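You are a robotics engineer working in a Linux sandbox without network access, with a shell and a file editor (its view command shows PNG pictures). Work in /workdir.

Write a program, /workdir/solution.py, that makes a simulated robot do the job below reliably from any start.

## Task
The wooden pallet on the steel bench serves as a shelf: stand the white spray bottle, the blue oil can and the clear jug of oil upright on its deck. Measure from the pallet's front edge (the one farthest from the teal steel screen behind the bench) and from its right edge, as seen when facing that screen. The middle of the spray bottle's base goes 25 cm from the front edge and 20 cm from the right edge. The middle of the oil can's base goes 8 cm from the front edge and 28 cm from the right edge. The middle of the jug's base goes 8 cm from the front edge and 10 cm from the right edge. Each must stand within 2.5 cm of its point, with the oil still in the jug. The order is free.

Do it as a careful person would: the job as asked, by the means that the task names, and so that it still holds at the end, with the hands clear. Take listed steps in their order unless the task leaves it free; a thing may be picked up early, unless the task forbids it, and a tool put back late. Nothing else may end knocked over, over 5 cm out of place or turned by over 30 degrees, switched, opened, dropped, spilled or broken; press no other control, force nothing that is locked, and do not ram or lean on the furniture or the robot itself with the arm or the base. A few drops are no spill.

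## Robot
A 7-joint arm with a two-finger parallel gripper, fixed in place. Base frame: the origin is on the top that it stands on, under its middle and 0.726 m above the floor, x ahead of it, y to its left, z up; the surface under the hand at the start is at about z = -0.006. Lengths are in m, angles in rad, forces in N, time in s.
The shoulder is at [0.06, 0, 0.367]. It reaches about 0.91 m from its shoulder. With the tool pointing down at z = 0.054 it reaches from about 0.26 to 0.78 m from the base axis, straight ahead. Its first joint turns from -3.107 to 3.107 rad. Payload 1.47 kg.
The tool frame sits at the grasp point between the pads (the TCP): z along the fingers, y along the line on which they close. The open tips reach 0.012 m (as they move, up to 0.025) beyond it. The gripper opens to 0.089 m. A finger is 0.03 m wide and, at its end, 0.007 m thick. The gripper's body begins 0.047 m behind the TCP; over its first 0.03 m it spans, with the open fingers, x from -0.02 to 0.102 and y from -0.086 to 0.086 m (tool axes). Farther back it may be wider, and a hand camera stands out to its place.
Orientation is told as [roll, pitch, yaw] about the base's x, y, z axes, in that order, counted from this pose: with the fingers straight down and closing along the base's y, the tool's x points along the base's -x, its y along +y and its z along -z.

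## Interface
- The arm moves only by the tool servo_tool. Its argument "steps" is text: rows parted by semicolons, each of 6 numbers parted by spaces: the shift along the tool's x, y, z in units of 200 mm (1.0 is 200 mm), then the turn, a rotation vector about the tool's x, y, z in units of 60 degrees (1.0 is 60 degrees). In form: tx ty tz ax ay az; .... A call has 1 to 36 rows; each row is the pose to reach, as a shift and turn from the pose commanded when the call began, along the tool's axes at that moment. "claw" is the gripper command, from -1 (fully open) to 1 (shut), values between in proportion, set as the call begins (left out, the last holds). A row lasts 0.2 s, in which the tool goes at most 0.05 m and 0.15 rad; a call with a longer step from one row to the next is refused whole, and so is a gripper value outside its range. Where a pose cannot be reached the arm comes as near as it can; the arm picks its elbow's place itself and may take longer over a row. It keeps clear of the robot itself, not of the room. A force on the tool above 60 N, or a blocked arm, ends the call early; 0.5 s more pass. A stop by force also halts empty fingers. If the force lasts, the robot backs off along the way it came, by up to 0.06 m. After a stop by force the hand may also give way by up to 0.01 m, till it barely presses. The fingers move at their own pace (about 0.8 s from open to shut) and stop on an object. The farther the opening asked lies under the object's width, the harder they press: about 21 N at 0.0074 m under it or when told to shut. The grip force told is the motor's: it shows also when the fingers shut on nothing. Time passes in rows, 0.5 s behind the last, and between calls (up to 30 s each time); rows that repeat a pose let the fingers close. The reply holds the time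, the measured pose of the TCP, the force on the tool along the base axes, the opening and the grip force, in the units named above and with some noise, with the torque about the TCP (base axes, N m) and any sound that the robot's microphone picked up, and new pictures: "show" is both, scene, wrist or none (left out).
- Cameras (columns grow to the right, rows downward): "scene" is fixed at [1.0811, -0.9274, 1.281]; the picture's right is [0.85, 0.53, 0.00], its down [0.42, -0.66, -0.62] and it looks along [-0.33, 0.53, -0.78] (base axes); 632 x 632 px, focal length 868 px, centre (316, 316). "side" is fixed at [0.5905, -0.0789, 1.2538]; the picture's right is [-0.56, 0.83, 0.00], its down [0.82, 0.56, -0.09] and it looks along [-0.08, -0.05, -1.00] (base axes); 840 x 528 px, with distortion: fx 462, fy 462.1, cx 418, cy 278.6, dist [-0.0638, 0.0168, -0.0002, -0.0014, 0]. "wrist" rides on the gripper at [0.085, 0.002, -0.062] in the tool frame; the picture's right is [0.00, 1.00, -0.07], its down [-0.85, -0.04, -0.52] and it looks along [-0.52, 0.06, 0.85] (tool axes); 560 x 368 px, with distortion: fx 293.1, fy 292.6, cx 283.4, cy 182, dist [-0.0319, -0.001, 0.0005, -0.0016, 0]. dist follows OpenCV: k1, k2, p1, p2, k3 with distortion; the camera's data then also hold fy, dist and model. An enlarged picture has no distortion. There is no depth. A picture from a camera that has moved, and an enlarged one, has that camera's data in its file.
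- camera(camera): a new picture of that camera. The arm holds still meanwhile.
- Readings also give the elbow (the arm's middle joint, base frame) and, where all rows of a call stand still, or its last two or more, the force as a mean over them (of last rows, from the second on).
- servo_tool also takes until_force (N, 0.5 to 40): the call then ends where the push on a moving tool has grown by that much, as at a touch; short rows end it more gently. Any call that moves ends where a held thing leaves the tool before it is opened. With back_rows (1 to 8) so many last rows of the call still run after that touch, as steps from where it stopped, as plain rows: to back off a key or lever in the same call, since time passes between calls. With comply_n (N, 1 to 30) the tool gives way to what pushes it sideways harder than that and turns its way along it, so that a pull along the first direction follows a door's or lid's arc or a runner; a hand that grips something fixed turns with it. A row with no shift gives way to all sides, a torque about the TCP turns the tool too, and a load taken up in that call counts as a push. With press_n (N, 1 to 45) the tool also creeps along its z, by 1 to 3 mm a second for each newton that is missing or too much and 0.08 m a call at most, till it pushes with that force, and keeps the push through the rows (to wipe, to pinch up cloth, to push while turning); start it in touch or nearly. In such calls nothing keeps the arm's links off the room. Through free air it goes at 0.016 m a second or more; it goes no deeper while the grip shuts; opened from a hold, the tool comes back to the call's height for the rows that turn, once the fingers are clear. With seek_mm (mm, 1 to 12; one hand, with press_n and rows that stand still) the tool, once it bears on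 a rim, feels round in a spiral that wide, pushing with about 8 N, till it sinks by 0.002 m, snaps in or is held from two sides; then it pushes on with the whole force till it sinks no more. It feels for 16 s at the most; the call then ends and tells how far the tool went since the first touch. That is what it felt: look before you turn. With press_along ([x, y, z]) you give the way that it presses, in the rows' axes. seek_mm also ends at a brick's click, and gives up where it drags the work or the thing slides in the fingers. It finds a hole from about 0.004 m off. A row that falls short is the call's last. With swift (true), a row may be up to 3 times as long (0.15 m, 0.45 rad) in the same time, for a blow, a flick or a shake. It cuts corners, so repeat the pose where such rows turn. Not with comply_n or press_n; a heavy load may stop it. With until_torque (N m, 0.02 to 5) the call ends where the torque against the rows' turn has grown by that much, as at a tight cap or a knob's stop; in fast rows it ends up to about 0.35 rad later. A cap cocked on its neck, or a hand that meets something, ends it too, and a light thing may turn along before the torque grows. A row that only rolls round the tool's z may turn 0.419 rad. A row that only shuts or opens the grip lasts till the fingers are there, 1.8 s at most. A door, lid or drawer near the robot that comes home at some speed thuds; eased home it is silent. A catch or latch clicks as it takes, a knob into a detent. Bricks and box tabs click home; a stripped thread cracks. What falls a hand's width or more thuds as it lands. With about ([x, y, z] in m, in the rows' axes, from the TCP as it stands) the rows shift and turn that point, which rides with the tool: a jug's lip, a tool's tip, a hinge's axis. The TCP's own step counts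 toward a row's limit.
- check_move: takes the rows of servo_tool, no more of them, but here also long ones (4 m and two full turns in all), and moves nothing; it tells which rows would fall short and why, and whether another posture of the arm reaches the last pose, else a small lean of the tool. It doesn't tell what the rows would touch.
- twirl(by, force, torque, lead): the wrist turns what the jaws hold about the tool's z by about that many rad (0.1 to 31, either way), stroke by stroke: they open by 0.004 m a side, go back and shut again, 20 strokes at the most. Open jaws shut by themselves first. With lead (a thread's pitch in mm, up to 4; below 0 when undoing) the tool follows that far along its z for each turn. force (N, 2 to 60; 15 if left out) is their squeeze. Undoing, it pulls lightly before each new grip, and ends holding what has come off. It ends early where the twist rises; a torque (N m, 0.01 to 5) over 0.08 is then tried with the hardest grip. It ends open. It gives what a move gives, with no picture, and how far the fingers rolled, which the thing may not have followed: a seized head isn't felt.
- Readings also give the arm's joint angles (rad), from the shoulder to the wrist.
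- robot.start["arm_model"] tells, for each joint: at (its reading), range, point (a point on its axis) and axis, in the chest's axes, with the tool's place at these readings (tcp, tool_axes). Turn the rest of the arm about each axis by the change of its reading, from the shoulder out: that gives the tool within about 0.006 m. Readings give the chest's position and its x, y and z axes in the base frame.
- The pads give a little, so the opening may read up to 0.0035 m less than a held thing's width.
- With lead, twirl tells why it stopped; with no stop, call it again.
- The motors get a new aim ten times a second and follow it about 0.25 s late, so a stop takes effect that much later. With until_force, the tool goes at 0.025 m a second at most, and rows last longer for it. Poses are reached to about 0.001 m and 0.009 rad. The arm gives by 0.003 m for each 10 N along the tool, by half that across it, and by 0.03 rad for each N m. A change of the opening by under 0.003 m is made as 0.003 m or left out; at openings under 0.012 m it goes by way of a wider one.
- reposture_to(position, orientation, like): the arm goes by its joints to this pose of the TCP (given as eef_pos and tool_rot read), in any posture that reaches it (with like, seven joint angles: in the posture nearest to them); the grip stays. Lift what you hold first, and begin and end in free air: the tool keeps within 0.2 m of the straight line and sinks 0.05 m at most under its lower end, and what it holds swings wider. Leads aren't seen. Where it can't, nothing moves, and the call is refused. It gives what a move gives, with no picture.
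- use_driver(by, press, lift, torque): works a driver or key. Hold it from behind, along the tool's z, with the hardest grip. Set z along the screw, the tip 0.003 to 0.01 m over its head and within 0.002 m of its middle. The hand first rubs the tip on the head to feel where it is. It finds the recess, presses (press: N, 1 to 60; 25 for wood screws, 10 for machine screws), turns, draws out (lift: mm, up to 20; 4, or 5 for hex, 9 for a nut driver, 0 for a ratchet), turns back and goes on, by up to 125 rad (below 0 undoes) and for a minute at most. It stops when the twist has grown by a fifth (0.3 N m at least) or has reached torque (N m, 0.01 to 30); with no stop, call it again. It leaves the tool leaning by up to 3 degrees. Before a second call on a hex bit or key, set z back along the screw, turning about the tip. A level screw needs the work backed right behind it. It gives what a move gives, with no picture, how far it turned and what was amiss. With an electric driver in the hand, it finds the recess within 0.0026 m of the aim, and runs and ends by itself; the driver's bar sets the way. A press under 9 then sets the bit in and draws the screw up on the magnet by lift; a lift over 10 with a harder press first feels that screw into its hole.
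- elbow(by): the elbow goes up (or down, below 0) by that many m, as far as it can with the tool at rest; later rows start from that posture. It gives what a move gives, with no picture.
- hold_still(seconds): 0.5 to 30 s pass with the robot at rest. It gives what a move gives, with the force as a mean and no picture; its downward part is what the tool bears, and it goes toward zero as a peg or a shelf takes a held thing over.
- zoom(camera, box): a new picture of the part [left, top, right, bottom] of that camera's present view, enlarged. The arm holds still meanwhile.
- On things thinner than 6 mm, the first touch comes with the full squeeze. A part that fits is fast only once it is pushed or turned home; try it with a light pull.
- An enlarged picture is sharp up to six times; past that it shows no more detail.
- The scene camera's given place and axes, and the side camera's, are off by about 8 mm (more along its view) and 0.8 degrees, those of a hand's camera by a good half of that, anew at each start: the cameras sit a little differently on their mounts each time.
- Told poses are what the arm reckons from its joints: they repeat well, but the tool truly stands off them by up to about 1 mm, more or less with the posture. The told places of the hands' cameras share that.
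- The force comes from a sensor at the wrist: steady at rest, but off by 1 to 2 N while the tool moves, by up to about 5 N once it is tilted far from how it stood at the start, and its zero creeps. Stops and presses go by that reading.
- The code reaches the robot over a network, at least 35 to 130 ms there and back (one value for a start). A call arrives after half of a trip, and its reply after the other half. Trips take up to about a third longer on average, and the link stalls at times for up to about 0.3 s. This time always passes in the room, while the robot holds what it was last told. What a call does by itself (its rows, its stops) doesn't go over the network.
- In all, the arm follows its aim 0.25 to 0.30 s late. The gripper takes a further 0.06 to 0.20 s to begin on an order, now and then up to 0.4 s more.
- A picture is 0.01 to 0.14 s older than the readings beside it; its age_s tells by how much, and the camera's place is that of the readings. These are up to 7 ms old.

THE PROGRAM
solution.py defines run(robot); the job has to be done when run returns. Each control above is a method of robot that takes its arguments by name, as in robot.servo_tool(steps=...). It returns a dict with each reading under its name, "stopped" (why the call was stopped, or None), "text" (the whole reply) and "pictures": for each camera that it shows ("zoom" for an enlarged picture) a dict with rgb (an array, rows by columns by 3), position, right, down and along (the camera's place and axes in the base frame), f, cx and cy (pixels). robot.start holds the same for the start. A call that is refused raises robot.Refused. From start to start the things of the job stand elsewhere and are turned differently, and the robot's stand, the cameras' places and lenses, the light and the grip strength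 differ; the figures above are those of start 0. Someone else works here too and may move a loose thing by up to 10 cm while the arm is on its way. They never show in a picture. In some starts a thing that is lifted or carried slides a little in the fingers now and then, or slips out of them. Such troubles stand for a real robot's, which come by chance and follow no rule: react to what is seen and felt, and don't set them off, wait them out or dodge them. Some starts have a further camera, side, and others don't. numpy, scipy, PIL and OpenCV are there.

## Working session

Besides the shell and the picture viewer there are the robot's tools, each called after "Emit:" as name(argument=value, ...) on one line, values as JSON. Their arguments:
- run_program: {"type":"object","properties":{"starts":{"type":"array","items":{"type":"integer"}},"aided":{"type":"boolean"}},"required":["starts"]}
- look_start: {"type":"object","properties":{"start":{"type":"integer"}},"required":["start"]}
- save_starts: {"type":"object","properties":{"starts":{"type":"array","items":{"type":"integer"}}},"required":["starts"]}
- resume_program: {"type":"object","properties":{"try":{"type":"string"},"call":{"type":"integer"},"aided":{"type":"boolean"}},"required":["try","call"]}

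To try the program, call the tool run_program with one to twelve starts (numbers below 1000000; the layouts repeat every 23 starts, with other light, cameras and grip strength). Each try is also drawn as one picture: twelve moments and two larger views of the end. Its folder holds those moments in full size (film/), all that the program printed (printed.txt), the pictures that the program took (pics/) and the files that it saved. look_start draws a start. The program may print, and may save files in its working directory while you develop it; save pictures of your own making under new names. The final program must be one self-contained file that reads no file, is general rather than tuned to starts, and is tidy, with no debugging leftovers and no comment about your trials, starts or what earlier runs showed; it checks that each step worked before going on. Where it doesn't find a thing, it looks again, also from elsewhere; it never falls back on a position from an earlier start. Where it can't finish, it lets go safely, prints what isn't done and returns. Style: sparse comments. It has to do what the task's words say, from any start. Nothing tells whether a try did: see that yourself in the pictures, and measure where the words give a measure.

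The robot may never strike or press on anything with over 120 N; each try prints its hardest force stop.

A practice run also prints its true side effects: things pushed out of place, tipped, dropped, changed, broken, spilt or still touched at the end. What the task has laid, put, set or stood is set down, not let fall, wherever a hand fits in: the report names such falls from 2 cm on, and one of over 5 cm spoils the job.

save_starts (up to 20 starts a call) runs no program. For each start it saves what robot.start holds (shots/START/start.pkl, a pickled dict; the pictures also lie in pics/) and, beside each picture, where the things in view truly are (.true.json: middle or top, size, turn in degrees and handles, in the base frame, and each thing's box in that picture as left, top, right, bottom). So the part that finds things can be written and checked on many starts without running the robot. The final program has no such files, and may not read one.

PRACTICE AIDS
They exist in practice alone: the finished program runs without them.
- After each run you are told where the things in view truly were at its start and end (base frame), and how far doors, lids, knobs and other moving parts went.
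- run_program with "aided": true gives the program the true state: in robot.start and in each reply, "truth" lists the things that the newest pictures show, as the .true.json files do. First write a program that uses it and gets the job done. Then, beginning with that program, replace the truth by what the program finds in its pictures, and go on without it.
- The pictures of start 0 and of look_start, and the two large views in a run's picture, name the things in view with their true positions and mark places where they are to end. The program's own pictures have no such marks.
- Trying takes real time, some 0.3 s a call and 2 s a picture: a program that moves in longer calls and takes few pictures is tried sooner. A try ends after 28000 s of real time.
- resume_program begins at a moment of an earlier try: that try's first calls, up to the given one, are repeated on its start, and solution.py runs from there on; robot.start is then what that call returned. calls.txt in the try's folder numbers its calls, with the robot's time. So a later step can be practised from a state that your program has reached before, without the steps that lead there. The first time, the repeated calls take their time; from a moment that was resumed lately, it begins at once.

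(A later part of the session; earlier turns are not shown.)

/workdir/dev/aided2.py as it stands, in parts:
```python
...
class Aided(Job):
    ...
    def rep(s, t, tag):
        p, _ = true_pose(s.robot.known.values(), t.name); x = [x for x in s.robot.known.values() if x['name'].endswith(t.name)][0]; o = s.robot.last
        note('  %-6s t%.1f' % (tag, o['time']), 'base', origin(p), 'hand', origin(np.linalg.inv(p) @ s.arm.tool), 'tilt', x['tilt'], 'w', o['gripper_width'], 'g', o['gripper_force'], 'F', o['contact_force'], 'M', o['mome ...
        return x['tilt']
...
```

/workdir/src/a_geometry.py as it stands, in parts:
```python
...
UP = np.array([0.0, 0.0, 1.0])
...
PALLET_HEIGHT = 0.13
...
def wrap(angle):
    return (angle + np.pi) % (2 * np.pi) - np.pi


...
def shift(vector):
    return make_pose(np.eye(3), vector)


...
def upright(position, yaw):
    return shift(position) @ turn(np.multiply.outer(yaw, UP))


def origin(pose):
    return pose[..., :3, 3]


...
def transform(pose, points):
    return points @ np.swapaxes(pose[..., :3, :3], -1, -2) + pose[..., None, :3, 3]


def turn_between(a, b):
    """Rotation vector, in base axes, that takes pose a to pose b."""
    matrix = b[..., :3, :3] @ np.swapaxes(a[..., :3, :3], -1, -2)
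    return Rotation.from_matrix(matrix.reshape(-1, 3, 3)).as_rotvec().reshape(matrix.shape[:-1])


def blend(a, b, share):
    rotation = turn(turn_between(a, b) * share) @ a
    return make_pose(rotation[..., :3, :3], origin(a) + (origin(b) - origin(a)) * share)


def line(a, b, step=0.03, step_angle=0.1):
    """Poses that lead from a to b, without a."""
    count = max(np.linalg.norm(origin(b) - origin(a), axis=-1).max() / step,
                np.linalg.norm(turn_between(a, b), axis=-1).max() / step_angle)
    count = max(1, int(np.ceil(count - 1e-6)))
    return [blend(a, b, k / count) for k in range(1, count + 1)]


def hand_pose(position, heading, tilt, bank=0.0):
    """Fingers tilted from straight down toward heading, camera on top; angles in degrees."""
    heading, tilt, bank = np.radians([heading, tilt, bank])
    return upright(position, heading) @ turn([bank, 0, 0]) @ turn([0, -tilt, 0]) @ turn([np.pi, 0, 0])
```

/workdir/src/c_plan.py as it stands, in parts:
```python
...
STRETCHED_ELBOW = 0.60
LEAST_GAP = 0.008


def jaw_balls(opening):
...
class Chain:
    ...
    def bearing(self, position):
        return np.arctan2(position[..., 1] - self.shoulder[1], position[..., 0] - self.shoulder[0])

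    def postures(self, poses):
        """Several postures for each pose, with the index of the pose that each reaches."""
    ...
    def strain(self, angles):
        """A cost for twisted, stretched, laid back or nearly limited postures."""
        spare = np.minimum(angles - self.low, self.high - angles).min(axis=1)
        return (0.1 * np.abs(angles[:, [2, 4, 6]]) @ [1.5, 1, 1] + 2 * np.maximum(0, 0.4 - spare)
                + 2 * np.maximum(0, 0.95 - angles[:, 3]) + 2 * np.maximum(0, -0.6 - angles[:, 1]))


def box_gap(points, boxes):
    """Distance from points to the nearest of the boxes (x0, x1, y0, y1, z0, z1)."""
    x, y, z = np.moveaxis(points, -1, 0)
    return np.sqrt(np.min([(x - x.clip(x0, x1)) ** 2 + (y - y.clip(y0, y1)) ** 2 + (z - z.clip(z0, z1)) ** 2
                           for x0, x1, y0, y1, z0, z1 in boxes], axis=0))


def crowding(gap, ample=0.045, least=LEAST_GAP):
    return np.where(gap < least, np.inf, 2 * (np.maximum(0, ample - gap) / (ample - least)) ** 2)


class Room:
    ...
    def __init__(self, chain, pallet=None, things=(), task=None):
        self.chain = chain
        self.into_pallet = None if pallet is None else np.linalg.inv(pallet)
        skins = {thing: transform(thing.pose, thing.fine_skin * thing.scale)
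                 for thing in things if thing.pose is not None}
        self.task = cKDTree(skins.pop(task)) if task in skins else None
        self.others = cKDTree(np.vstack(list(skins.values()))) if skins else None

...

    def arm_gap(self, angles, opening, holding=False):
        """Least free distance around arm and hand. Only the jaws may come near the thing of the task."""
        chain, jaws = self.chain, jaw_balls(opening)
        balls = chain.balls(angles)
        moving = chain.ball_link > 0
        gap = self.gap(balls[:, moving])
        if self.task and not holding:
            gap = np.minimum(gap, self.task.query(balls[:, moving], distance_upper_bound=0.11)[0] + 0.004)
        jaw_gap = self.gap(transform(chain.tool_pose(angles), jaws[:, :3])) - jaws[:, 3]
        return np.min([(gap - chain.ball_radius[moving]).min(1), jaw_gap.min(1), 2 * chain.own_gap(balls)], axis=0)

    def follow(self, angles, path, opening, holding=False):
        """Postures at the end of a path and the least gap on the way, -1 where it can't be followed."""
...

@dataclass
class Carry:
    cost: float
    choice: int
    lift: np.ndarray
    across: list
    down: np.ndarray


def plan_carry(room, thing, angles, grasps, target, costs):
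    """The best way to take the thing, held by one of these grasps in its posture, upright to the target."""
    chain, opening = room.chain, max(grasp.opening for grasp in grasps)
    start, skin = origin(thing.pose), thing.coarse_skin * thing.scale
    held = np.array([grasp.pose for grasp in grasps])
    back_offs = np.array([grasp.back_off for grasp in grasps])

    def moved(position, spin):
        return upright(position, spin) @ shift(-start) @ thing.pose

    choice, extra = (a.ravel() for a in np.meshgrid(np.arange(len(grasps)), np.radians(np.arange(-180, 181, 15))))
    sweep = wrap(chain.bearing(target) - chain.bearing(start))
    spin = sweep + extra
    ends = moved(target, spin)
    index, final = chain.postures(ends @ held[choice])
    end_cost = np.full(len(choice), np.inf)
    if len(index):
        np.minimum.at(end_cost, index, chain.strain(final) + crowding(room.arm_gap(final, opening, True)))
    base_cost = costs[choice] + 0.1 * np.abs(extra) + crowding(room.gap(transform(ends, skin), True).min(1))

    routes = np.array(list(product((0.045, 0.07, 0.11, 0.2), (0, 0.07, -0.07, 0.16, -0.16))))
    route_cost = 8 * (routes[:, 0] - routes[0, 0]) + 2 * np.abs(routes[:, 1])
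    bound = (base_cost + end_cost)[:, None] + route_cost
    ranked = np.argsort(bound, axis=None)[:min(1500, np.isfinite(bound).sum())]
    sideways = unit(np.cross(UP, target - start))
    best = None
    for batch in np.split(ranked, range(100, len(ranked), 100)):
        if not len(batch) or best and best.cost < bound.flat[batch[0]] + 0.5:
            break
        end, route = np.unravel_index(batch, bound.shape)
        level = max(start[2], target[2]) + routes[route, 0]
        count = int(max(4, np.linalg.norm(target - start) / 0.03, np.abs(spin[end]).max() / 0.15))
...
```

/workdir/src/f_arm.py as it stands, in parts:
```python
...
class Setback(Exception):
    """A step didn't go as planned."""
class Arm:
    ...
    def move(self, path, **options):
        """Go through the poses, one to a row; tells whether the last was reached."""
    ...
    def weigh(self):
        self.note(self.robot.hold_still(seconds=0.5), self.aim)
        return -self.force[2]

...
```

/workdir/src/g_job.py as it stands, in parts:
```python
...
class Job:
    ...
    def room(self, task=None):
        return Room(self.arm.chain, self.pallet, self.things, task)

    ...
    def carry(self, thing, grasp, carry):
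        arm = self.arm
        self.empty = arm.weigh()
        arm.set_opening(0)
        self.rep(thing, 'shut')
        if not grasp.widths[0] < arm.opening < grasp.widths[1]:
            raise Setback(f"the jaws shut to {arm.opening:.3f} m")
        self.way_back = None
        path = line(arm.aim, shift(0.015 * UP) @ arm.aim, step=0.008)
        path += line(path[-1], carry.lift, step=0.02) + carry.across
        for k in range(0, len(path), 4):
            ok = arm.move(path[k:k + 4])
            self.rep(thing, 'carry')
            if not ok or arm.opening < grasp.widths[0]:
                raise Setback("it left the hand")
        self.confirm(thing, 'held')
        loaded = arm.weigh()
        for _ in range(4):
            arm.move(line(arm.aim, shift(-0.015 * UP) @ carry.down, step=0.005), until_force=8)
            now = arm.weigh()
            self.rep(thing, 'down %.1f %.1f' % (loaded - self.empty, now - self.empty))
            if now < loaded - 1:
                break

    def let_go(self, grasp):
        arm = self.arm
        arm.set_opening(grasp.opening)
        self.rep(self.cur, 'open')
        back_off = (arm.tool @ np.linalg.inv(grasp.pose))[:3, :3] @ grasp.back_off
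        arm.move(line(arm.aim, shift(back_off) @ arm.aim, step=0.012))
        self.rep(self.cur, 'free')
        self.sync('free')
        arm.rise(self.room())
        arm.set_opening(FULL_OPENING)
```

```bash
cd /workdir && python3 - <<'E'
p='src/c_plan.py'; s=open(p).read()
old=s[s.index("@dataclass\nclass Carry"):s.index("@dataclass\nclass Pick")]
new='''@dataclass
class Carry:
    cost: float
    choice: int
    across: list
    down: np.ndarray


def plan_carry(room, thing, angles, grasps, target, costs):
    """The best way to take the thing, held by one of these grasps in its posture, upright and low to the target."""
    chain, opening = room.chain, max(grasp.opening for grasp in grasps)
    start, skin = origin(thing.pose), thing.coarse_skin * thing.scale
    held = np.array([grasp.pose for grasp in grasps])
    back_offs = np.array([grasp.back_off for grasp in grasps])

    def moved(position, spin):
        return upright(position, spin) @ shift(-start) @ thing.pose

    choice, extra = (a.ravel() for a in np.meshgrid(np.arange(len(grasps)), np.radians(np.arange(-180, 181, 15))))
    sweep = wrap(chain.bearing(target) - chain.bearing(start))
    spin = sweep + extra
    ends = moved(target, spin)
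    index, final = chain.postures(ends @ held[choice])
    end_cost = np.full(len(choice), np.inf)
    if len(index):
        np.minimum.at(end_cost, index, chain.strain(final) + crowding(room.arm_gap(final, opening, True)))
    base_cost = costs[choice] + 0.15 * np.abs(extra) + crowding(room.gap(transform(ends, skin), True).min(1))

    routes = np.array(list(product((0.008 - PALLET_HEIGHT, 0, 0.035, 0.08, 0.17), (0, 0.07, -0.07, 0.16, -0.16))))
    route_cost = 6 * (routes[:, 0] - routes[0, 0]) + 2 * np.abs(routes[:, 1])
    bound = (base_cost + end_cost)[:, None] + route_cost
    ranked = np.argsort(bound, axis=None)[:min(1500, np.isfinite(bound).sum())]
    sideways = np.cross(UP, target - start) / max(0.2, np.linalg.norm(target - start))
    best = None
    for batch in np.split(ranked, range(100, len(ranked), 100)):
        if not len(batch) or best and best.cost < bound.flat[batch[0]] + 0.5:
            break
        end, route = np.unravel_index(batch, bound.shape)
        count = int(max(3, np.linalg.norm(target - start) / 0.03, np.abs(spin[end]).max() / 0.15))
        stations = []
        for share in np.linspace(0, 1, count + 1):
            position = start + (target - start) * share + np.outer(routes[route, 1], sideways) * np.sin(np.pi * share)
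            position[:, 2] = room.pallet[2, 3] + CARRY_CLEARANCE
            station = moved(position, spin[end] * share)
            level = np.maximum(routes[route, 0], room.ramp(transform(station, skin)).max(1) + CARRY_CLEARANCE)
            stations.append(shift(np.outer(level, UP)) @ station)
        across = [station @ held[choice[end]] for station in stations]
        down = ends[end] @ held[choice[end]]
        path = line(thing.pose @ held[choice[end]], across[0], step=0.05) + across + line(across[-1], down, step=0.05)
        final, gap = room.follow(angles[choice[end]], path, opening, True)
        back_off = np.einsum("nij,nj->ni", ends[end, :3, :3], back_offs[choice[end]])
        gap = np.minimum(gap, room.follow(final, line(down, shift(back_off) @ down), opening, True)[1])
        cost = base_cost[end] + route_cost[route] + chain.strain(final) + crowding(gap)
        live = np.flatnonzero(np.isfinite(cost))
        if not len(live):
            continue
        swept = transform(np.array(stations)[:, live], skin)
        column_gap = np.linalg.norm(swept[..., :2] - chain.shoulder[:2], axis=-1) - 0.07
        cost[live] += crowding(np.minimum(room.gap(swept, True), column_gap)[1:].min(axis=(0, 2)), least=0.015)
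        k = np.argmin(cost)
        if cost[k] < (best.cost if best else np.inf):
            best = Carry(cost[k], choice[end[k]], [poses[k] for poses in across], down[k])
    return best


'''
s=s.replace(old,new)
s=s.replace('''        self.chain = chain
        self.into_pallet''','''        self.chain, self.pallet = chain, pallet
        self.into_pallet''')
s=s.replace('''    def arm_gap(self, angles, opening, holding=False):''','''    def ramp(self, points):
        """How far points lie under the deck, or under a steep slope that leads up to it."""
        local = transform(self.into_pallet, points)
        return -2.5 * np.maximum(0, box_gap(local * [1, 1, 0], [self.DECK]) - 0.025) - local[..., 2]

    def arm_gap(self, angles, opening, holding=False):''')
s=s.replace("LEAST_GAP = 0.008\n","LEAST_GAP = 0.008\nCARRY_CLEARANCE = 0.03\n")
open(p,'w').write(s)

p='src/a_geometry.py'; s=open(p).read()
s=s.replace('''def hand_pose(''','''def paced(poses, step=0.035, step_angle=0.14):
    """Evenly spaced poses along a path, without the first, with a gentle start and end."""
    poses = np.array(poses)
    lengths = np.maximum(np.linalg.norm(np.diff(origin(poses), axis=0), axis=1) / step,
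                         np.linalg.norm(turn_between(poses[:-1], poses[1:]), axis=1) / step_angle)
    count = int(lengths.sum()) + 3
    speeds = np.minimum(3, np.minimum(np.arange(count), np.arange(count)[::-1]) + 1)
    places = np.interp(np.cumsum(speeds) / speeds.sum() * lengths.sum(), np.r_[0, np.cumsum(lengths)], range(len(poses)))
    return [blend(poses[int(place)], poses[int(np.ceil(place))], place % 1) for place in places]


def hand_pose(''')
open(p,'w').write(s)

p='src/g_job.py'; s=open(p).read()
old=s[s.index("        path = line(arm.aim, shift(0.015"):s.index("    def let_go")]
new='''        ok = arm.move(paced([arm.aim, *carry.across]))
        self.rep(thing, 'carry')
        loaded = arm.weigh()
        self.rep(thing, 'carry')
        if not ok or arm.opening < grasp.widths[0] or loaded < self.empty + 1:
            raise Setback("it left the hand")
        for _ in range(4):
            height = arm.tool[2, 3]
            arm.move(line(arm.aim, shift(-0.015 * UP) @ carry.down, step=0.005), until_force=8)
            now = arm.weigh()
            self.rep(thing, 'down %.1f %.1f' % (loaded - self.empty, now - self.empty))
            if now < loaded - 1 or height - arm.tool[2, 3] < 0.003:
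                break

'''
s=s.replace(old,new)
open(p,'w').write(s)
E
OMP_NUM_THREADS=1 python3 dev/tplan.py | awk '{printf "%s ", $0; if (NR%3==0) print ""}' | sed -E 's/\[[^]]*\]//g; s/spray bottle|oil can|jug//g'
cat > build_aided.sh <<'E'
cat src/a_geometry.py src/b_things.py src/c_plan.py dev/views0.py src/f_arm.py dev/job0.py dev/truth.py dev/aided2.py > solution.py
E
cp src/d_views.py dev/views0.py; cp src/g_job.py dev/job0.py; sh build_aided.sh
```

```text
0  cost 0.22  az 180 tilt 20  2.3s 0  cost 2.35  az 71 tilt 69  0.6s 0  cost 1.05  az 25 tilt 13  3.0s 
1  cost 0.30  az 180 tilt 20  2.6s 1  NONE 0.1s 1  cost 0.87  az 25 tilt 13  3.0s 
2  cost 2.47  az -0 tilt 40  2.2s 2  cost 2.12  az 80 tilt 79  0.9s 2  cost 0.38  az -95 tilt 5  3.4s 
3  cost 0.18  az 180 tilt 30  2.6s 3  cost 2.52  az 62 tilt 61  0.7s 3  cost 0.78  az 95 tilt 5  3.1s 
4  cost 0.67  az 180 tilt 50  2.2s 4  cost 2.36  az 180 tilt 50  2.4s 4  cost 1.96  az -5 tilt 25  3.3s 
5  cost 1.29  az -0 tilt 30  2.1s 5  cost 1.17  az -0 tilt 20  1.4s 5  cost 1.42  az 15 tilt 25  2.8s 
6  cost 1.42  az 180 tilt 60  2.9s 6  cost 2.77  az 62 tilt 61  2.3s 6  cost 1.05  az 25 tilt 13  3.0s 
7  cost 2.17  az 180 tilt 60  2.1s 7  cost 2.57  az 62 tilt 61  1.7s 7  cost 0.87  az -95 tilt 5  2.8s 
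8  cost 0.66  az 180 tilt 30  1.8s 8  cost 0.75  az -0 tilt 10  1.6s 8  cost 0.31  az -95 tilt 5  2.5s 
9  cost 0.56  az 180 tilt 50  2.7s 9  cost 2.52  az 62 tilt 61  0.6s 9  cost 1.06  az 25 tilt 13  3.7s 
10  cost 0.87  az 180 tilt 70  2.5s 10  cost 2.50  az 62 tilt 61  0.5s 10  cost 0.47  az 95 tilt 5  3.5s 
11  cost 2.23  az -0 tilt 40  3.2s 11  cost 0.99  az -0 tilt 20  2.2s 11  cost 1.23  az 25 tilt 13  3.4s 
12  cost 0.25  az 180 tilt 40  2.1s 12  cost 2.50  az 62 tilt 61  0.7s 12  cost 0.36  az 95 tilt 5  3.0s 
13  cost 0.27  az 180 tilt 20  1.7s 13  cost 2.90  az 62 tilt 61  0.6s 13  cost 0.25  az 95 tilt 5  2.8s 
14  cost 0.15  az 180 tilt 30  1.9s 14  cost 2.53  az 62 tilt 61  0.5s 14  cost 0.31  az 95 tilt 5  2.6s 
15  cost 0.65  az 180 tilt 40  2.5s 15  cost 2.47  az 62 tilt 61  0.6s 15  cost 1.06  az 25 tilt 13  3.5s 
16  cost 0.81  az 180 tilt 30  2.8s 16  cost 2.48  az 62 tilt 61  0.9s 16  cost 0.60  az 95 tilt 5  3.2s 
17  cost 1.05  az -180 tilt 30  1.3s 17  cost 3.92  az 90 tilt 0  3.0s 17  cost 0.71  az 95 tilt 5  3.3s 
18  cost 1.13  az 180 tilt 40  2.3s 18  cost 1.42  az 180 tilt 40  2.4s 18  cost 0.85  az 25 tilt 13  3.0s 
19  cost 0.15  az 180 tilt 20  2.2s 19  cost 2.31  az 71 tilt 69  0.6s 19  cost 0.26  az 95 tilt 5  3.2s 
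20  cost 0.61  az 180 tilt 50  2.0s 20  cost 2.42  az 62 tilt 61  0.7s 20  cost 0.97  az 25 tilt 13  3.8s 
21  cost 0.43  az 180 tilt 40  1.9s 21  cost 2.00  az 80 tilt 79  0.7s 21  cost 1.44  az 15 tilt 25  3.5s 
22  cost 0.82  az 180 tilt 30  2.8s 22  cost 2.55  az 62 tilt 61  0.5s 22  cost 0.53  az 95 tilt 5  3.1s 
```

Emit:
run_program(starts=[107,208,309,410,511,612,713,17], aided=true)

```text
start 107: the program ran to its end; ended at 147 s after 97 calls; force stops 0; side effects: none; picture: runs/010_start107/film.png
truly, at the start (base frame, m): spray bottle middle [0.437, 0.369, 0.131], turned -126.0 degrees; front of the pallet top [0.801, 0.238, 0.127], turned -131.0 degrees; oil can middle [0.599, 0.58, 0.09], turned -46.0 degrees; oil jug middle [0.341, 0.071, 0.069], turned -137.0 degrees; flapped carton left flap middle [0.466, -0.207, 0.125], turned to 130.0 degrees (shut 0.0, open 130.0); rusty steel sleeve middle [0.502, -0.112, 0.089], turned -151.0 degrees; crumpled plastic bag middle [0.389, -0.29, 0.119]; steel sleeve middle [0.517, -0.064, 0.087], turned -165.0 degrees; steel sleeve middle [0.469, -0.107, 0.063], turned 54.0 degrees; flapped carton near flap middle [0.289, -0.17, 0.09], turned to 186.0 degrees (shut 0.0, open 186.0); steel sleeve middle [0.489, -0.082, 0.063], turned 0.0 degrees; steel sleeve middle [0.52, -0.054, 0.065], turned -28.0 degrees; steel sleeve middle [0.57, -0.06, 0.077], turned -102.0 degrees; steel sleeve middle [0.438, -0.059, 0.051], turned 58.0 degrees; steel sleeve middle [0.524, -0.006, 0.072], turned 0.0 degrees; steel sleeve middle [0.521, -0.096, 0.05], turned -124.0 degrees
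truly, at the end (base frame, m): spray bottle middle [0.844, 0.179, 0.261], turned -157.0 degrees; front of the pallet top [0.801, 0.238, 0.127], turned -131.0 degrees; oil can middle [0.756, 0.368, 0.22], turned -68.0 degrees; oil jug middle [0.633, 0.204, 0.199], turned -140.0 degrees; spray bottle trigger middle [0.877, 0.193, 0.352], turned to -0.0 degrees (shut 0.0, open 20.0); steel sleeve middle [0.52, 0.021, 0.066], turned 53.0 degrees; steel sleeve middle [0.524, -0.006, 0.072], turned 0.0 degrees; steel sleeve middle [0.529, -0.007, 0.044], turned -20.0 degrees; steel sleeve middle [0.517, -0.064, 0.087], turned -165.0 degrees; steel sleeve middle [0.59, -0.043, 0.063], turned -21.0 degrees; steel sleeve middle [0.57, -0.06, 0.077], turned -102.0 degrees; steel sleeve middle [0.523, 0.018, 0.014], turned -36.0 degrees; lined carton right flap middle [0.95, 0.356, 0.234], turned to 256.0 degrees (shut 0.0, open 256.0); steel sleeve middle [0.52, -0.054, 0.065], turned -28.0 degrees; steel sleeve middle [0.536, -0.042, 0.047], turned -33.0 degrees; steel sleeve middle [0.484, -0.034, 0.047], turned -127.0 degrees
truly, parts that move: flapped carton left flap turns from 0 (shut) to 130 (open) degrees: 130 at the start, 130 to 130 on the way, 130 at the end; flapped carton near flap turns from 0 (shut) to 186 (open) degrees: 186 at the start, 186 to 186 on the way, 186 at the end; spray bottle trigger turns from 0 (shut) to 20 (open) degrees: -0 at the start, -0 to -0 on the way, -0 at the end; lined carton right flap turns from 0 (shut) to 256 (open) degrees: 256 at the start, 256 to 256 on the way, 256 at the end; lined carton near flap turns from 0 (shut) to 186 (open) degrees: 186 at the start, 186 to 186 on the way, 186 at the end
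spray bottle ERR [0.001 0.001 0.   ]
oil can ERR [ 0.001 -0.006  0.   ]
jug ERR [-0.007 -0.003  0.   ]

start 208: the program ran to its end; ended at 132 s after 81 calls; force stops 0; side effects: none; picture: runs/010_start208/film.png
truly, at the start (base frame, m): spray bottle middle [0.257, 0.443, 0.13], turned -132.0 degrees; front of the pallet top [0.743, 0.215, 0.125], turned -134.0 degrees; oil can middle [0.637, 0.734, 0.092], turned -47.0 degrees; oil jug middle [0.331, 0.13, 0.067], turned -138.0 degrees; steel sleeve middle [0.469, -0.028, 0.085], turned -166.0 degrees; rusty steel sleeve middle [0.454, -0.075, 0.088], turned -152.0 degrees; flapped carton left flap middle [0.387, -0.214, 0.124], turned to 130.0 degrees (shut 0.0, open 130.0); steel sleeve middle [0.477, 0.03, 0.07], turned -1.0 degrees; steel sleeve middle [0.522, -0.025, 0.076], turned -103.0 degrees; steel sleeve middle [0.472, -0.018, 0.063], turned -29.0 degrees; steel sleeve middle [0.44, -0.046, 0.062], turned -1.0 degrees; steel sleeve middle [0.474, 0.058, 0.065], turned 52.0 degrees; steel sleeve middle [0.421, -0.07, 0.061], turned 53.0 degrees; steel sleeve middle [0.542, -0.009, 0.061], turned -22.0 degrees; steel sleeve middle [0.39, -0.021, 0.049], turned 57.0 degrees; steel sleeve middle [0.437, 0.003, 0.046], turned -128.0 degrees
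truly, at the end (base frame, m): spray bottle middle [0.786, 0.152, 0.26], turned -171.0 degrees; front of the pallet top [0.743, 0.215, 0.125], turned -134.0 degrees; oil can middle [0.637, 0.734, 0.092], turned -47.0 degrees; oil jug middle [0.573, 0.191, 0.197], turned -150.0 degrees; spray bottle trigger middle [0.822, 0.158, 0.35], turned to -0.0 degrees (shut 0.0, open 20.0); steel sleeve middle [0.474, 0.058, 0.065], turned 52.0 degrees; steel sleeve middle [0.477, 0.03, 0.07], turned -1.0 degrees; steel sleeve middle [0.482, 0.029, 0.043], turned -21.0 degrees; steel sleeve middle [0.469, -0.028, 0.085], turned -166.0 degrees; steel sleeve middle [0.522, -0.025, 0.076], turned -103.0 degrees; steel sleeve middle [0.542, -0.009, 0.061], turned -22.0 degrees; steel sleeve middle [0.472, -0.018, 0.063], turned -29.0 degrees; steel sleeve middle [0.437, 0.003, 0.046], turned -128.0 degrees; steel sleeve middle [0.488, -0.006, 0.045], turned -34.0 degrees; steel sleeve middle [0.462, 0.035, 0.013], turned -37.0 degrees; steel sleeve middle [0.44, -0.046, 0.062], turned -1.0 degrees
truly, parts that move: flapped carton left flap turns from 0 (shut) to 130 (open) degrees: 130 at the start, 130 to 130 on the way, 130 at the end; spray bottle trigger turns from 0 (shut) to 20 (open) degrees: -0 at the start, -0 to -0 on the way, -0 at the end; lined carton right flap turns from 0 (shut) to 256 (open) degrees: 256 at the start, 256 to 256 on the way, 256 at the end; lined carton near flap turns from 0 (shut) to 186 (open) degrees: 186 at the start, 186 to 186 on the way, 186 at the end; small carton near flap turns from 0 (shut) to 172 (open) degrees: 172 at the start, 172 to 172 on the way, 172 at the end
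spray bottle ERR [ 0.004 -0.     0.   ]
NO PLAN oil can
jug ERR [-0.007 -0.003  0.   ]

start 309: the program ran to its end; ended at 116 s after 73 calls; force stops 0; side effects: spray tipped; picture: runs/010_start309/film.png
truly, at the start (base frame, m): spray bottle middle [0.354, 0.476, 0.128], turned -135.0 degrees; front of the pallet top [0.816, 0.283, 0.123], turned -134.0 degrees; oil can middle [0.588, 0.476, 0.09], turned -47.0 degrees; oil jug middle [0.296, 0.22, 0.065], turned -138.0 degrees; steel sleeve middle [0.501, 0.077, 0.063], turned 47.0 degrees; steel sleeve middle [0.502, 0.049, 0.068], turned -6.0 degrees; steel sleeve middle [0.489, -0.008, 0.083], turned -171.0 degrees; steel sleeve middle [0.411, 0.006, 0.047], turned 52.0 degrees; rusty steel sleeve middle [0.469, -0.053, 0.086], turned -157.0 degrees; steel sleeve middle [0.459, 0.026, 0.044], turned -133.0 degrees; steel sleeve middle [0.459, -0.023, 0.06], turned -6.0 degrees; steel sleeve middle [0.493, 0.002, 0.061], turned -34.0 degrees; spray bottle trigger middle [0.38, 0.502, 0.218], turned to -0.0 degrees (shut 0.0, open 20.0); steel sleeve middle [0.437, -0.045, 0.059], turned 47.0 degrees; flapped carton near flap middle [0.286, -0.102, 0.087], turned to 186.0 degrees (shut 0.0, open 186.0); steel sleeve middle [0.506, 0.047, 0.041], turned -26.0 degrees
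truly, at the end (base frame, m): spray bottle middle [0.692, 0.458, 0.046], turned 150.0 degrees; front of the pallet top [0.816, 0.283, 0.123], turned -134.0 degrees; oil can middle [0.646, 0.495, 0.09], turned 94.0 degrees; oil jug middle [0.646, 0.263, 0.195], turned -163.0 degrees; steel sleeve middle [0.501, 0.077, 0.063], turned 47.0 degrees; steel sleeve middle [0.502, 0.049, 0.068], turned -6.0 degrees; steel sleeve middle [0.506, 0.047, 0.041], turned -26.0 degrees; steel sleeve middle [0.489, -0.008, 0.083], turned -171.0 degrees; steel sleeve middle [0.564, 0.005, 0.059], turned -27.0 degrees; steel sleeve middle [0.542, -0.01, 0.074], turned -108.0 degrees; steel sleeve middle [0.504, 0.073, 0.011], turned -43.0 degrees; steel sleeve middle [0.493, 0.002, 0.061], turned -34.0 degrees; steel sleeve middle [0.51, 0.012, 0.043], turned -39.0 degrees; steel sleeve middle [0.459, 0.026, 0.044], turned -133.0 degrees; steel sleeve middle [0.488, 0.055, 0.011], turned -43.0 degrees; lined carton right flap middle [0.97, 0.394, 0.23], turned to 256.0 degrees (shut 0.0, open 256.0)
truly, parts that move: spray bottle trigger turns from 0 (shut) to 20 (open) degrees: -0 at the start, -0 to -0 on the way, -0 at the end; flapped carton near flap turns from 0 (shut) to 186 (open) degrees: 186 at the start, 186 to 186 on the way, 186 at the end; flapped carton left flap turns from 0 (shut) to 130 (open) degrees: 130 at the start, 130 to 130 on the way, 130 at the end; strapped carton right flap turns from 0 (shut) to 135 (open) degrees: 135 at the start, 135 to 135 on the way, 135 at the end; lined carton right flap turns from 0 (shut) to 256 (open) degrees: 256 at the start, 256 to 256 on the way, 256 at the end; lined carton near flap turns from 0 (shut) to 186 (open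) degrees: 186 at the start, 186 to 186 on the way, 186 at the end
 setback spray bottle it left the hand
  MOVED free t 56.1 oil can [0.037 0.068 0.   ] 141 hand [-0.023 -0.179  0.471]
spray bottle ERR [-0.163  0.24  -0.139]
TIPPED spray bottle
NO PLAN oil can
jug ERR [-0.006 -0.001  0.   ]

start 410: the program ran to its end; ended at 148 s after 97 calls; force stops 0; side effects: none; picture: runs/010_start410/film.png
truly, at the start (base frame, m): spray bottle middle [0.483, -0.434, 0.126], turned 138.0 degrees; front of the pallet top [0.131, -0.704, 0.122], turned 135.0 degrees; oil can middle [0.598, -0.614, 0.08], turned -138.0 degrees; oil jug middle [0.209, -0.395, 0.064], turned 134.0 degrees; steel sleeve middle [0.007, -0.407, 0.061], turned -30.0 degrees; steel sleeve middle [-0.02, -0.413, 0.067], turned -84.0 degrees; steel sleeve middle [-0.078, -0.413, 0.082], turned 111.0 degrees; steel sleeve middle [-0.021, -0.418, 0.039], turned -104.0 degrees; steel sleeve middle [-0.068, -0.414, 0.06], turned -112.0 degrees; steel sleeve middle [-0.069, -0.465, 0.072], turned 174.0 degrees; steel sleeve middle [-0.052, -0.377, 0.042], turned 150.0 degrees; rusty steel sleeve middle [-0.127, -0.403, 0.084], turned 125.0 degrees; steel sleeve middle [-0.05, -0.483, 0.058], turned -105.0 degrees; steel sleeve middle [-0.054, -0.429, 0.042], turned -117.0 degrees; steel sleeve middle [-0.099, -0.386, 0.058], turned -84.0 degrees; steel sleeve middle [-0.081, -0.333, 0.046], turned -25.0 degrees
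truly, at the end (base frame, m): spray bottle middle [0.07, -0.747, 0.256], turned 94.0 degrees; front of the pallet top [0.131, -0.704, 0.122], turned 135.0 degrees; oil can middle [0.262, -0.669, 0.21], turned -162.0 degrees; oil jug middle [0.112, -0.534, 0.194], turned 113.0 degrees; spray bottle trigger middle [0.073, -0.784, 0.347], turned to -0.0 degrees (shut 0.0, open 20.0); steel sleeve middle [0.007, -0.407, 0.061], turned -30.0 degrees; steel sleeve middle [-0.02, -0.413, 0.067], turned -84.0 degrees; steel sleeve middle [-0.069, -0.465, 0.072], turned 174.0 degrees; steel sleeve middle [-0.05, -0.483, 0.058], turned -105.0 degrees; steel sleeve middle [-0.078, -0.413, 0.082], turned 111.0 degrees; steel sleeve middle [-0.021, -0.418, 0.039], turned -104.0 degrees; steel sleeve middle [-0.068, -0.414, 0.06], turned -112.0 degrees; steel sleeve middle [-0.054, -0.429, 0.042], turned -117.0 degrees; steel sleeve middle [0.004, -0.41, 0.009], turned -120.0 degrees; steel sleeve middle [-0.052, -0.377, 0.042], turned 150.0 degrees; steel sleeve middle [-0.094, -0.519, 0.062], turned 150.0 degrees
truly, parts that move: spray bottle trigger turns from 0 (shut) to 20 (open) degrees: -0 at the start, -0 to -0 on the way, -0 at the end; lined carton near flap turns from 0 (shut) to 186 (open) degrees: 186 at the start, 186 to 186 on the way, 186 at the end; lined carton right flap turns from 0 (shut) to 256 (open) degrees: 256 at the start, 256 to 256 on the way, 256 at the end; waste carton right flap turns from 0 (shut) to 174 (open) degrees: 174 at the start, 174 to 174 on the way, 174 at the end
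spray bottle ERR [ 0.002 -0.005  0.   ]
oil can ERR [-0.007 -0.001  0.   ]
jug ERR [-0.001  0.006  0.   ]

start 511: the program ran to its end; ended at 163 s after 102 calls; force stops 0; side effects: none; picture: runs/010_start511/film.png
truly, at the start (base frame, m): spray bottle middle [0.358, 0.137, 0.126], turned 179.0 degrees; front of the pallet top [0.689, -0.38, 0.121], turned 180.0 degrees; oil can middle [0.717, 0.028, 0.085], turned -88.0 degrees; oil jug middle [0.242, 0.008, 0.063], turned -178.0 degrees; spray bottle trigger middle [0.395, 0.136, 0.216], turned to -0.0 degrees (shut 0.0, open 20.0)
truly, at the end (base frame, m): spray bottle middle [0.666, -0.449, 0.256], turned -17.0 degrees; front of the pallet top [0.689, -0.38, 0.121], turned 180.0 degrees; oil can middle [0.723, -0.262, 0.215], turned -35.0 degrees; oil jug middle [0.554, -0.264, 0.193], turned 131.0 degrees; spray bottle trigger middle [0.631, -0.438, 0.346], turned to -0.0 degrees (shut 0.0, open 20.0); steel sleeve middle [0.408, -0.325, 0.06], turned -8.0 degrees; steel sleeve middle [0.385, -0.342, 0.066], turned -61.0 degrees; steel sleeve middle [0.331, -0.364, 0.081], turned 134.0 degrees; steel sleeve middle [0.386, -0.346, 0.039], turned -82.0 degrees; steel sleeve middle [0.342, -0.32, 0.042], turned 172.0 degrees; steel sleeve middle [0.341, -0.361, 0.059], turned -90.0 degrees; steel sleeve middle [0.36, -0.408, 0.071], turned -163.0 degrees; steel sleeve middle [0.406, -0.329, 0.008], turned -98.0 degrees; steel sleeve middle [0.36, -0.369, 0.041], turned -94.0 degrees; steel sleeve middle [0.298, -0.291, 0.045], turned -3.0 degrees; steel sleeve middle [0.384, -0.417, 0.057], turned -83.0 degrees
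truly, parts that move: spray bottle trigger turns from 0 (shut) to 20 (open) degrees: -0 at the start, -0 to -0 on the way, -0 at the end; lined carton right flap turns from 0 (shut) to 256 (open) degrees: 256 at the start, 256 to 256 on the way, 256 at the end; lined carton near flap turns from 0 (shut) to 186 (open) degrees: 186 at the start, 186 to 186 on the way, 186 at the end; small carton near flap turns from 0 (shut) to 172 (open) degrees: 172 at the start, 172 to 172 on the way, 172 at the end; flapped carton near flap turns from 0 (shut) to 186 (open) degrees: 186 at the start, 186 to 186 on the way, 186 at the end
spray bottle ERR [-0.  0.  0.]
oil can ERR [-0.003  0.002  0.   ]
jug ERR [-0.009  0.009  0.   ]

start 612: the program ran to its end; ended at 157 s after 102 calls; force stops 0; side effects: none; picture: runs/010_start612/film.png
truly, at the start (base frame, m): spray bottle middle [0.496, 0.336, 0.126], turned -140.0 degrees; front of the pallet top [0.789, 0.178, 0.121], turned -135.0 degrees; oil can middle [0.536, 0.583, 0.087], turned -49.0 degrees; oil jug middle [0.301, 0.392, 0.063], turned -137.0 degrees; spray bottle trigger middle [0.524, 0.36, 0.216], turned to -0.0 degrees (shut 0.0, open 20.0)
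truly, at the end (base frame, m): spray bottle middle [0.83, 0.116, 0.256], turned -169.0 degrees; front of the pallet top [0.789, 0.178, 0.121], turned -135.0 degrees; oil can middle [0.757, 0.309, 0.217], turned -81.0 degrees; oil jug middle [0.619, 0.166, 0.193], turned 176.0 degrees; spray bottle trigger middle [0.866, 0.122, 0.346], turned to -0.0 degrees (shut 0.0, open 20.0); steel sleeve middle [0.509, 0.007, 0.06], turned 50.0 degrees; steel sleeve middle [0.511, -0.021, 0.066], turned -3.0 degrees; steel sleeve middle [0.515, -0.023, 0.039], turned -24.0 degrees; steel sleeve middle [0.501, -0.079, 0.081], turned -168.0 degrees; steel sleeve middle [0.554, -0.078, 0.071], turned -106.0 degrees; steel sleeve middle [0.575, -0.062, 0.057], turned -25.0 degrees; steel sleeve middle [0.504, -0.069, 0.059], turned -32.0 degrees; steel sleeve middle [0.512, 0.003, 0.008], turned -40.0 degrees; steel sleeve middle [0.52, -0.057, 0.041], turned -36.0 degrees; steel sleeve middle [0.47, -0.047, 0.042], turned -130.0 degrees; steel sleeve middle [0.497, -0.015, 0.009], turned -40.0 degrees
truly, parts that move: spray bottle trigger turns from 0 (shut) to 20 (open) degrees: -0 at the start, -0 to -0 on the way, -0 at the end; flapped carton left flap turns from 0 (shut) to 130 (open) degrees: 130 at the start, 130 to 130 on the way, 130 at the end; flapped carton right flap turns from 0 (shut) to 178 (open) degrees: 178 at the start, 178 to 178 on the way, 178 at the end; lined carton right flap turns from 0 (shut) to 256 (open) degrees: 256 at the start, 256 to 256 on the way, 256 at the end; lined carton near flap turns from 0 (shut) to 186 (open) degrees: 186 at the start, 186 to 186 on the way, 186 at the end; small carton near flap turns from 0 (shut) to 172 (open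) degrees: 172 at the start, 172 to 172 on the way, 172 at the end
spray bottle ERR [0.003 0.001 0.   ]
oil can ERR [ 0.001 -0.01   0.   ]
jug ERR [-0.005  0.002  0.   ]

start 713: the program ran to its end; ended at 147 s after 101 calls; force stops 0; side effects: spray tipped; picture: runs/010_start713/film.png
truly, at the start (base frame, m): spray bottle middle [0.574, -0.081, 0.129], turned -176.0 degrees; front of the pallet top [0.626, -0.413, 0.124], turned -180.0 degrees; oil can middle [0.883, 0.035, 0.08], turned -93.0 degrees; oil jug middle [0.27, 0.058, 0.067], turned 178.0 degrees; steel sleeve middle [0.22, -0.391, 0.085], turned 139.0 degrees; rusty steel sleeve middle [0.173, -0.404, 0.087], turned 152.0 degrees; steel sleeve middle [0.272, -0.364, 0.069], turned -56.0 degrees; steel sleeve middle [0.253, -0.433, 0.075], turned -159.0 degrees; steel sleeve middle [0.293, -0.346, 0.064], turned -3.0 degrees; steel sleeve middle [0.23, -0.387, 0.062], turned -85.0 degrees; steel sleeve middle [0.189, -0.377, 0.061], turned -57.0 degrees; steel sleeve middle [0.158, -0.374, 0.06], turned -3.0 degrees; steel sleeve middle [0.227, -0.347, 0.045], turned 177.0 degrees; steel sleeve middle [0.278, -0.44, 0.06], turned -78.0 degrees; steel sleeve middle [0.181, -0.321, 0.048], turned 2.0 degrees; steel sleeve middle [0.249, -0.394, 0.044], turned -89.0 degrees
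truly, at the end (base frame, m): spray bottle middle [0.587, 0.048, 0.021], turned -175.0 degrees; front of the pallet top [0.626, -0.413, 0.124], turned -180.0 degrees; oil can middle [0.883, 0.035, 0.08], turned -93.0 degrees; oil jug middle [0.5, -0.301, 0.197], turned 112.0 degrees; steel sleeve middle [0.293, -0.346, 0.064], turned -3.0 degrees; steel sleeve middle [0.272, -0.364, 0.069], turned -56.0 degrees; steel sleeve middle [0.274, -0.369, 0.042], turned -77.0 degrees; lined carton right flap middle [0.814, -0.446, 0.231], turned to 256.0 degrees (shut 0.0, open 256.0); steel sleeve middle [0.22, -0.391, 0.085], turned 139.0 degrees; steel sleeve middle [0.292, -0.35, 0.012], turned -93.0 degrees; steel sleeve middle [0.253, -0.433, 0.075], turned -159.0 degrees; steel sleeve middle [0.278, -0.44, 0.06], turned -78.0 degrees; steel sleeve middle [0.23, -0.387, 0.062], turned -85.0 degrees; steel sleeve middle [0.227, -0.347, 0.045], turned 177.0 degrees; steel sleeve middle [0.249, -0.394, 0.044], turned -89.0 degrees; steel sleeve middle [0.268, -0.35, 0.012], turned -93.0 degrees
truly, parts that move: spray bottle trigger turns from 0 (shut) to 20 (open) degrees: -0 at the start, -0 to -0 on the way, -0 at the end; lined carton near flap turns from 0 (shut) to 186 (open) degrees: 186 at the start, 186 to 186 on the way, 186 at the end; lined carton right flap turns from 0 (shut) to 256 (open) degrees: 256 at the start, 256 to 256 on the way, 256 at the end
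 setback spray bottle it left the hand
spray bottle ERR [-0.022  0.531 -0.135]
TIPPED spray bottle
NO PLAN oil can
jug ERR [-0.008  0.019  0.   ]
jug ERR [-0.003  0.004  0.   ]

start 17: the program ran to its end; ended at 191 s after 117 calls; force stops 0; side effects: none; picture: runs/010_start17/film.png
truly, at the start (base frame, m): spray bottle middle [0.181, -0.162, 0.131], turned -97.0 degrees; front of the pallet top [0.408, -0.063, 0.126], turned -97.0 degrees; oil can middle [0.075, 0.356, 0.083], turned -2.0 degrees; oil jug middle [0.04, -0.405, 0.069], turned -97.0 degrees; lined carton right flap middle [0.464, 0.119, 0.233], turned to 256.0 degrees (shut 0.0, open 256.0); lined carton near flap middle [0.243, 0.277, 0.271], turned to 186.0 degrees (shut 0.0, open 186.0); plastic liner bag middle [0.45, 0.302, 0.28]; paper wrapper middle [0.37, 0.194, 0.162], its own corners [[0.36, 0.242, 0.167], [0.361, 0.147, 0.167], [0.381, 0.145, 0.154], [0.384, 0.241, 0.154]], 28% lying open; paper wrapper middle [0.34, 0.194, 0.162], its own corners [[0.352, 0.145, 0.163], [0.348, 0.24, 0.163], [0.329, 0.243, 0.156], [0.326, 0.147, 0.156]], 29% lying open; paper wrapper middle [0.432, 0.193, 0.162], its own corners [[0.444, 0.144, 0.164], [0.44, 0.238, 0.164], [0.421, 0.241, 0.157], [0.418, 0.145, 0.156]], 28% lying open; paper wrapper middle [0.462, 0.193, 0.162], its own corners [[0.451, 0.241, 0.165], [0.453, 0.146, 0.164], [0.473, 0.144, 0.152], [0.476, 0.239, 0.153]], 29% lying open; paper wrapper middle [0.358, 0.194, 0.141], its own corners [[0.37, 0.145, 0.146], [0.369, 0.241, 0.146], [0.345, 0.242, 0.134], [0.346, 0.146, 0.136]], 29% lying open; paper wrapper middle [0.386, 0.194, 0.141], its own corners [[0.374, 0.242, 0.146], [0.375, 0.146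, 0.146], [0.399, 0.145, 0.134], [0.399, 0.241, 0.136]], 28% lying open; paper wrapper middle [0.324, 0.194, 0.141], its own corners [[0.313, 0.242, 0.146], [0.314, 0.147, 0.145], [0.338, 0.146, 0.135], [0.337, 0.242, 0.136]], 30% lying open; paper wrapper middle [0.419, 0.193, 0.142], its own corners [[0.429, 0.145, 0.147], [0.428, 0.24, 0.147], [0.407, 0.241, 0.134], [0.407, 0.145, 0.134]], 29% lying open; paper wrapper middle [0.446, 0.193, 0.141], its own corners [[0.434, 0.241, 0.144], [0.435, 0.146, 0.144], [0.461, 0.144, 0.135], [0.46, 0.241, 0.137]], 29% lying open
truly, at the end (base frame, m): spray bottle middle [0.475, -0.086, 0.261], turned -56.0 degrees; front of the pallet top [0.408, -0.063, 0.126], turned -97.0 degrees; oil can middle [0.34, 0.018, 0.213], turned -158.0 degrees; oil jug middle [0.308, -0.176, 0.199], turned -16.0 degrees; spray bottle trigger middle [0.454, -0.056, 0.351], turned to -0.0 degrees (shut 0.0, open 20.0); lined carton right flap middle [0.464, 0.119, 0.233], turned to 256.0 degrees (shut 0.0, open 256.0); flat cardboard box middle [0.758, -0.185, 0.256], turned -103.0 degrees; steel sleeve middle [0.383, -0.372, 0.062], turned 14.0 degrees; steel sleeve middle [0.289, -0.359, 0.066], turned 89.0 degrees; steel sleeve middle [0.377, -0.397, 0.077], turned -67.0 degrees; steel sleeve middle [0.308, -0.38, 0.071], turned 35.0 degrees; steel sleeve middle [0.437, -0.393, 0.067], turned -91.0 degrees; paper wrapper middle [0.432, 0.193, 0.162], its own corners [[0.444, 0.144, 0.164], [0.44, 0.238, 0.164], [0.421, 0.241, 0.157], [0.418, 0.145, 0.156]], 28% lying open; paper wrapper middle [0.34, 0.194, 0.162], its own corners [[0.352, 0.145, 0.163], [0.348, 0.24, 0.163], [0.329, 0.243, 0.156], [0.326, 0.147, 0.156]], 29% lying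 open; paper wrapper middle [0.462, 0.193, 0.162], its own corners [[0.451, 0.241, 0.165], [0.453, 0.146, 0.164], [0.473, 0.144, 0.152], [0.476, 0.239, 0.153]], 29% lying open; steel sleeve middle [0.336, -0.431, 0.087], turned -130.0 degrees
truly, parts that move: lined carton right flap turns from 0 (shut) to 256 (open) degrees: 256 at the start, 256 to 256 on the way, 256 at the end; lined carton near flap turns from 0 (shut) to 186 (open) degrees: 186 at the start, 186 to 186 on the way, 186 at the end; lined carton left flap turns from 0 (shut) to 178 (open) degrees: 178 at the start, 178 to 178 on the way, 178 at the end; lined carton far flap turns from 0 (shut) to 152 (open) degrees: 152 at the start, 152 to 152 on the way, 152 at the end; spray bottle trigger turns from 0 (shut) to 20 (open) degrees: -0 at the start, -0 to -0 on the way, -0 at the end; small carton near flap turns from 0 (shut) to 172 (open) degrees: 172 at the start, 172 to 172 on the way, 172 at the end; waste carton right flap turns from 0 (shut) to 174 (open) degrees: 174 at the start, 174 to 174 on the way, 174 at the end
spray bottle ERR [0.002 0.003 0.   ]
oil can ERR [ 0. -0.  0.]
jug ERR [ 0.005 -0.004  0.   ]
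```

```bash
cd /workdir && for s in 309 713; do head -11 runs/010_start$s/notes.txt | cut -c1-175; done; python3 - <<'E'
import cv2,numpy as np
ims=[cv2.imread(f'/workdir/runs/010_start{s}/film.png') for s in (309,713)]
cv2.imwrite('/workdir/v/a.jpg',np.vstack([i[200:400] for i in ims]+[np.hstack([i[600:,:640] for i in ims])]))
E
```

```text
  seen   t30.9 base [ 0.352  0.474 -0.007] hand [ 0.047 -0.043  0.353] tilt 0 w 0.0888 g 0.1 F [0.1, 0.1, -0.1] M [-0.02, -0.02, -0.01]
spray bottle 0.8748266492251482 [0.006 0.    0.251] [-0.94   0.    -0.342] [1. 1. 1.]
  shut   t47.1 base [ 0.353  0.474 -0.007] hand [ 0.006 -0.     0.252] tilt 0 w 0.024 g 27.9 F [0.1, 1.1, -0.2] M [-0.01, -0.03, -0.02]
   stopped: stopped in row 14: the held thing left the tool; the commanded pose is now the measured on
   extra {'heard': 'thud'}
  carry  t50.4 base [ 0.69   0.462 -0.015] hand [0.002 0.216 0.42 ] tilt 89 w 0.0 g 22.1 F [0.2, 0.8, -0.5] M [-0.01, -0.05, -0.1]
  carry  t51.5 base [ 0.689  0.46  -0.016] hand [-0.002  0.212  0.421] tilt 89 w 0.0 g 23.3 F [0.2, 0.7, -0.6] M [0.01, -0.06, -0.08]
SETBACK it left the hand
  open   t53.6 base [ 0.689  0.46  -0.016] hand [-0.002  0.212  0.42 ] tilt 89 w 0.0799 g 0.0 F [0.2, 0.7, -0.6] M [0.0, -0.06, -0.08]
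  free   t56.1 base [ 0.689  0.46  -0.016] hand [-0.001  0.212  0.48 ] tilt 89 w 0.0799 g 0.1 F [0.3, 0.8, -0.5] M [0.0, -0.04, -0.08]
  seen   t63.4 base [ 0.689  0.46  -0.016] hand [0.091 0.04  0.389] tilt 89 w 0.0888 g 0.1 F [0.1, 0.6, -0.3] M [-0.07, -0.02, -0.05]
  seen   t34.0 base [ 0.571 -0.081 -0.006] hand [ 0.017 -0.061  0.351] tilt 0 w 0.0888 g 0.0 F [0.1, 0.1, 0.0] M [-0.03, 0.0, -0.01]
spray bottle 0.2191069062777485 [0.002 0.    0.257] [-0.342  0.    -0.94 ] [1. 1. 1.]
  shut   t47.7 base [ 0.571 -0.081 -0.006] hand [0.002 0.    0.257] tilt 0 w 0.024 g 28.0 F [0.0, 0.7, -0.3] M [-0.06, -0.02, 0.01]
   stopped: stopped in row 7: the held thing left the tool; the commanded pose is now the measured one
  carry  t49.6 base [ 0.585 -0.082 -0.011] hand [0.005 0.097 0.393] tilt 28 w 0.0 g 22.4 F [-0.1, 0.0, -0.2] M [-0.01, -0.03, 0.01]
  carry  t50.7 base [ 0.583  0.048 -0.01 ] hand [0.026 0.225 0.392] tilt 91 w 0.0 g 22.6 F [-0.2, -0.1, -0.2] M [0.01, -0.02, 0.02]
SETBACK it left the hand
  open   t52.7 base [ 0.584  0.048 -0.011] hand [0.027 0.225 0.392] tilt 91 w 0.0804 g 0.1 F [-0.2, -0.1, -0.3] M [0.0, -0.04, 0.02]
  free   t54.3 base [ 0.584  0.048 -0.011] hand [0.027 0.225 0.453] tilt 91 w 0.0804 g 0.1 F [-0.1, -0.3, -0.5] M [0.03, -0.04, 0.03]
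  seen   t60.8 base [ 0.584  0.048 -0.011] hand [ 0.03  -0.054  0.351] tilt 91 w 0.0888 g 0.1 F [0.0, -0.2, -0.3] M [-0.01, -0.02, 0.03]
  seen   t68.7 base [ 0.882  0.01  -0.006] hand [-0.115 -0.093  0.384] tilt 0 w 0.0888 g 0.0 F [0.0, -0.2, -0.5] M [-0.03, -0.05, 0.02]
```

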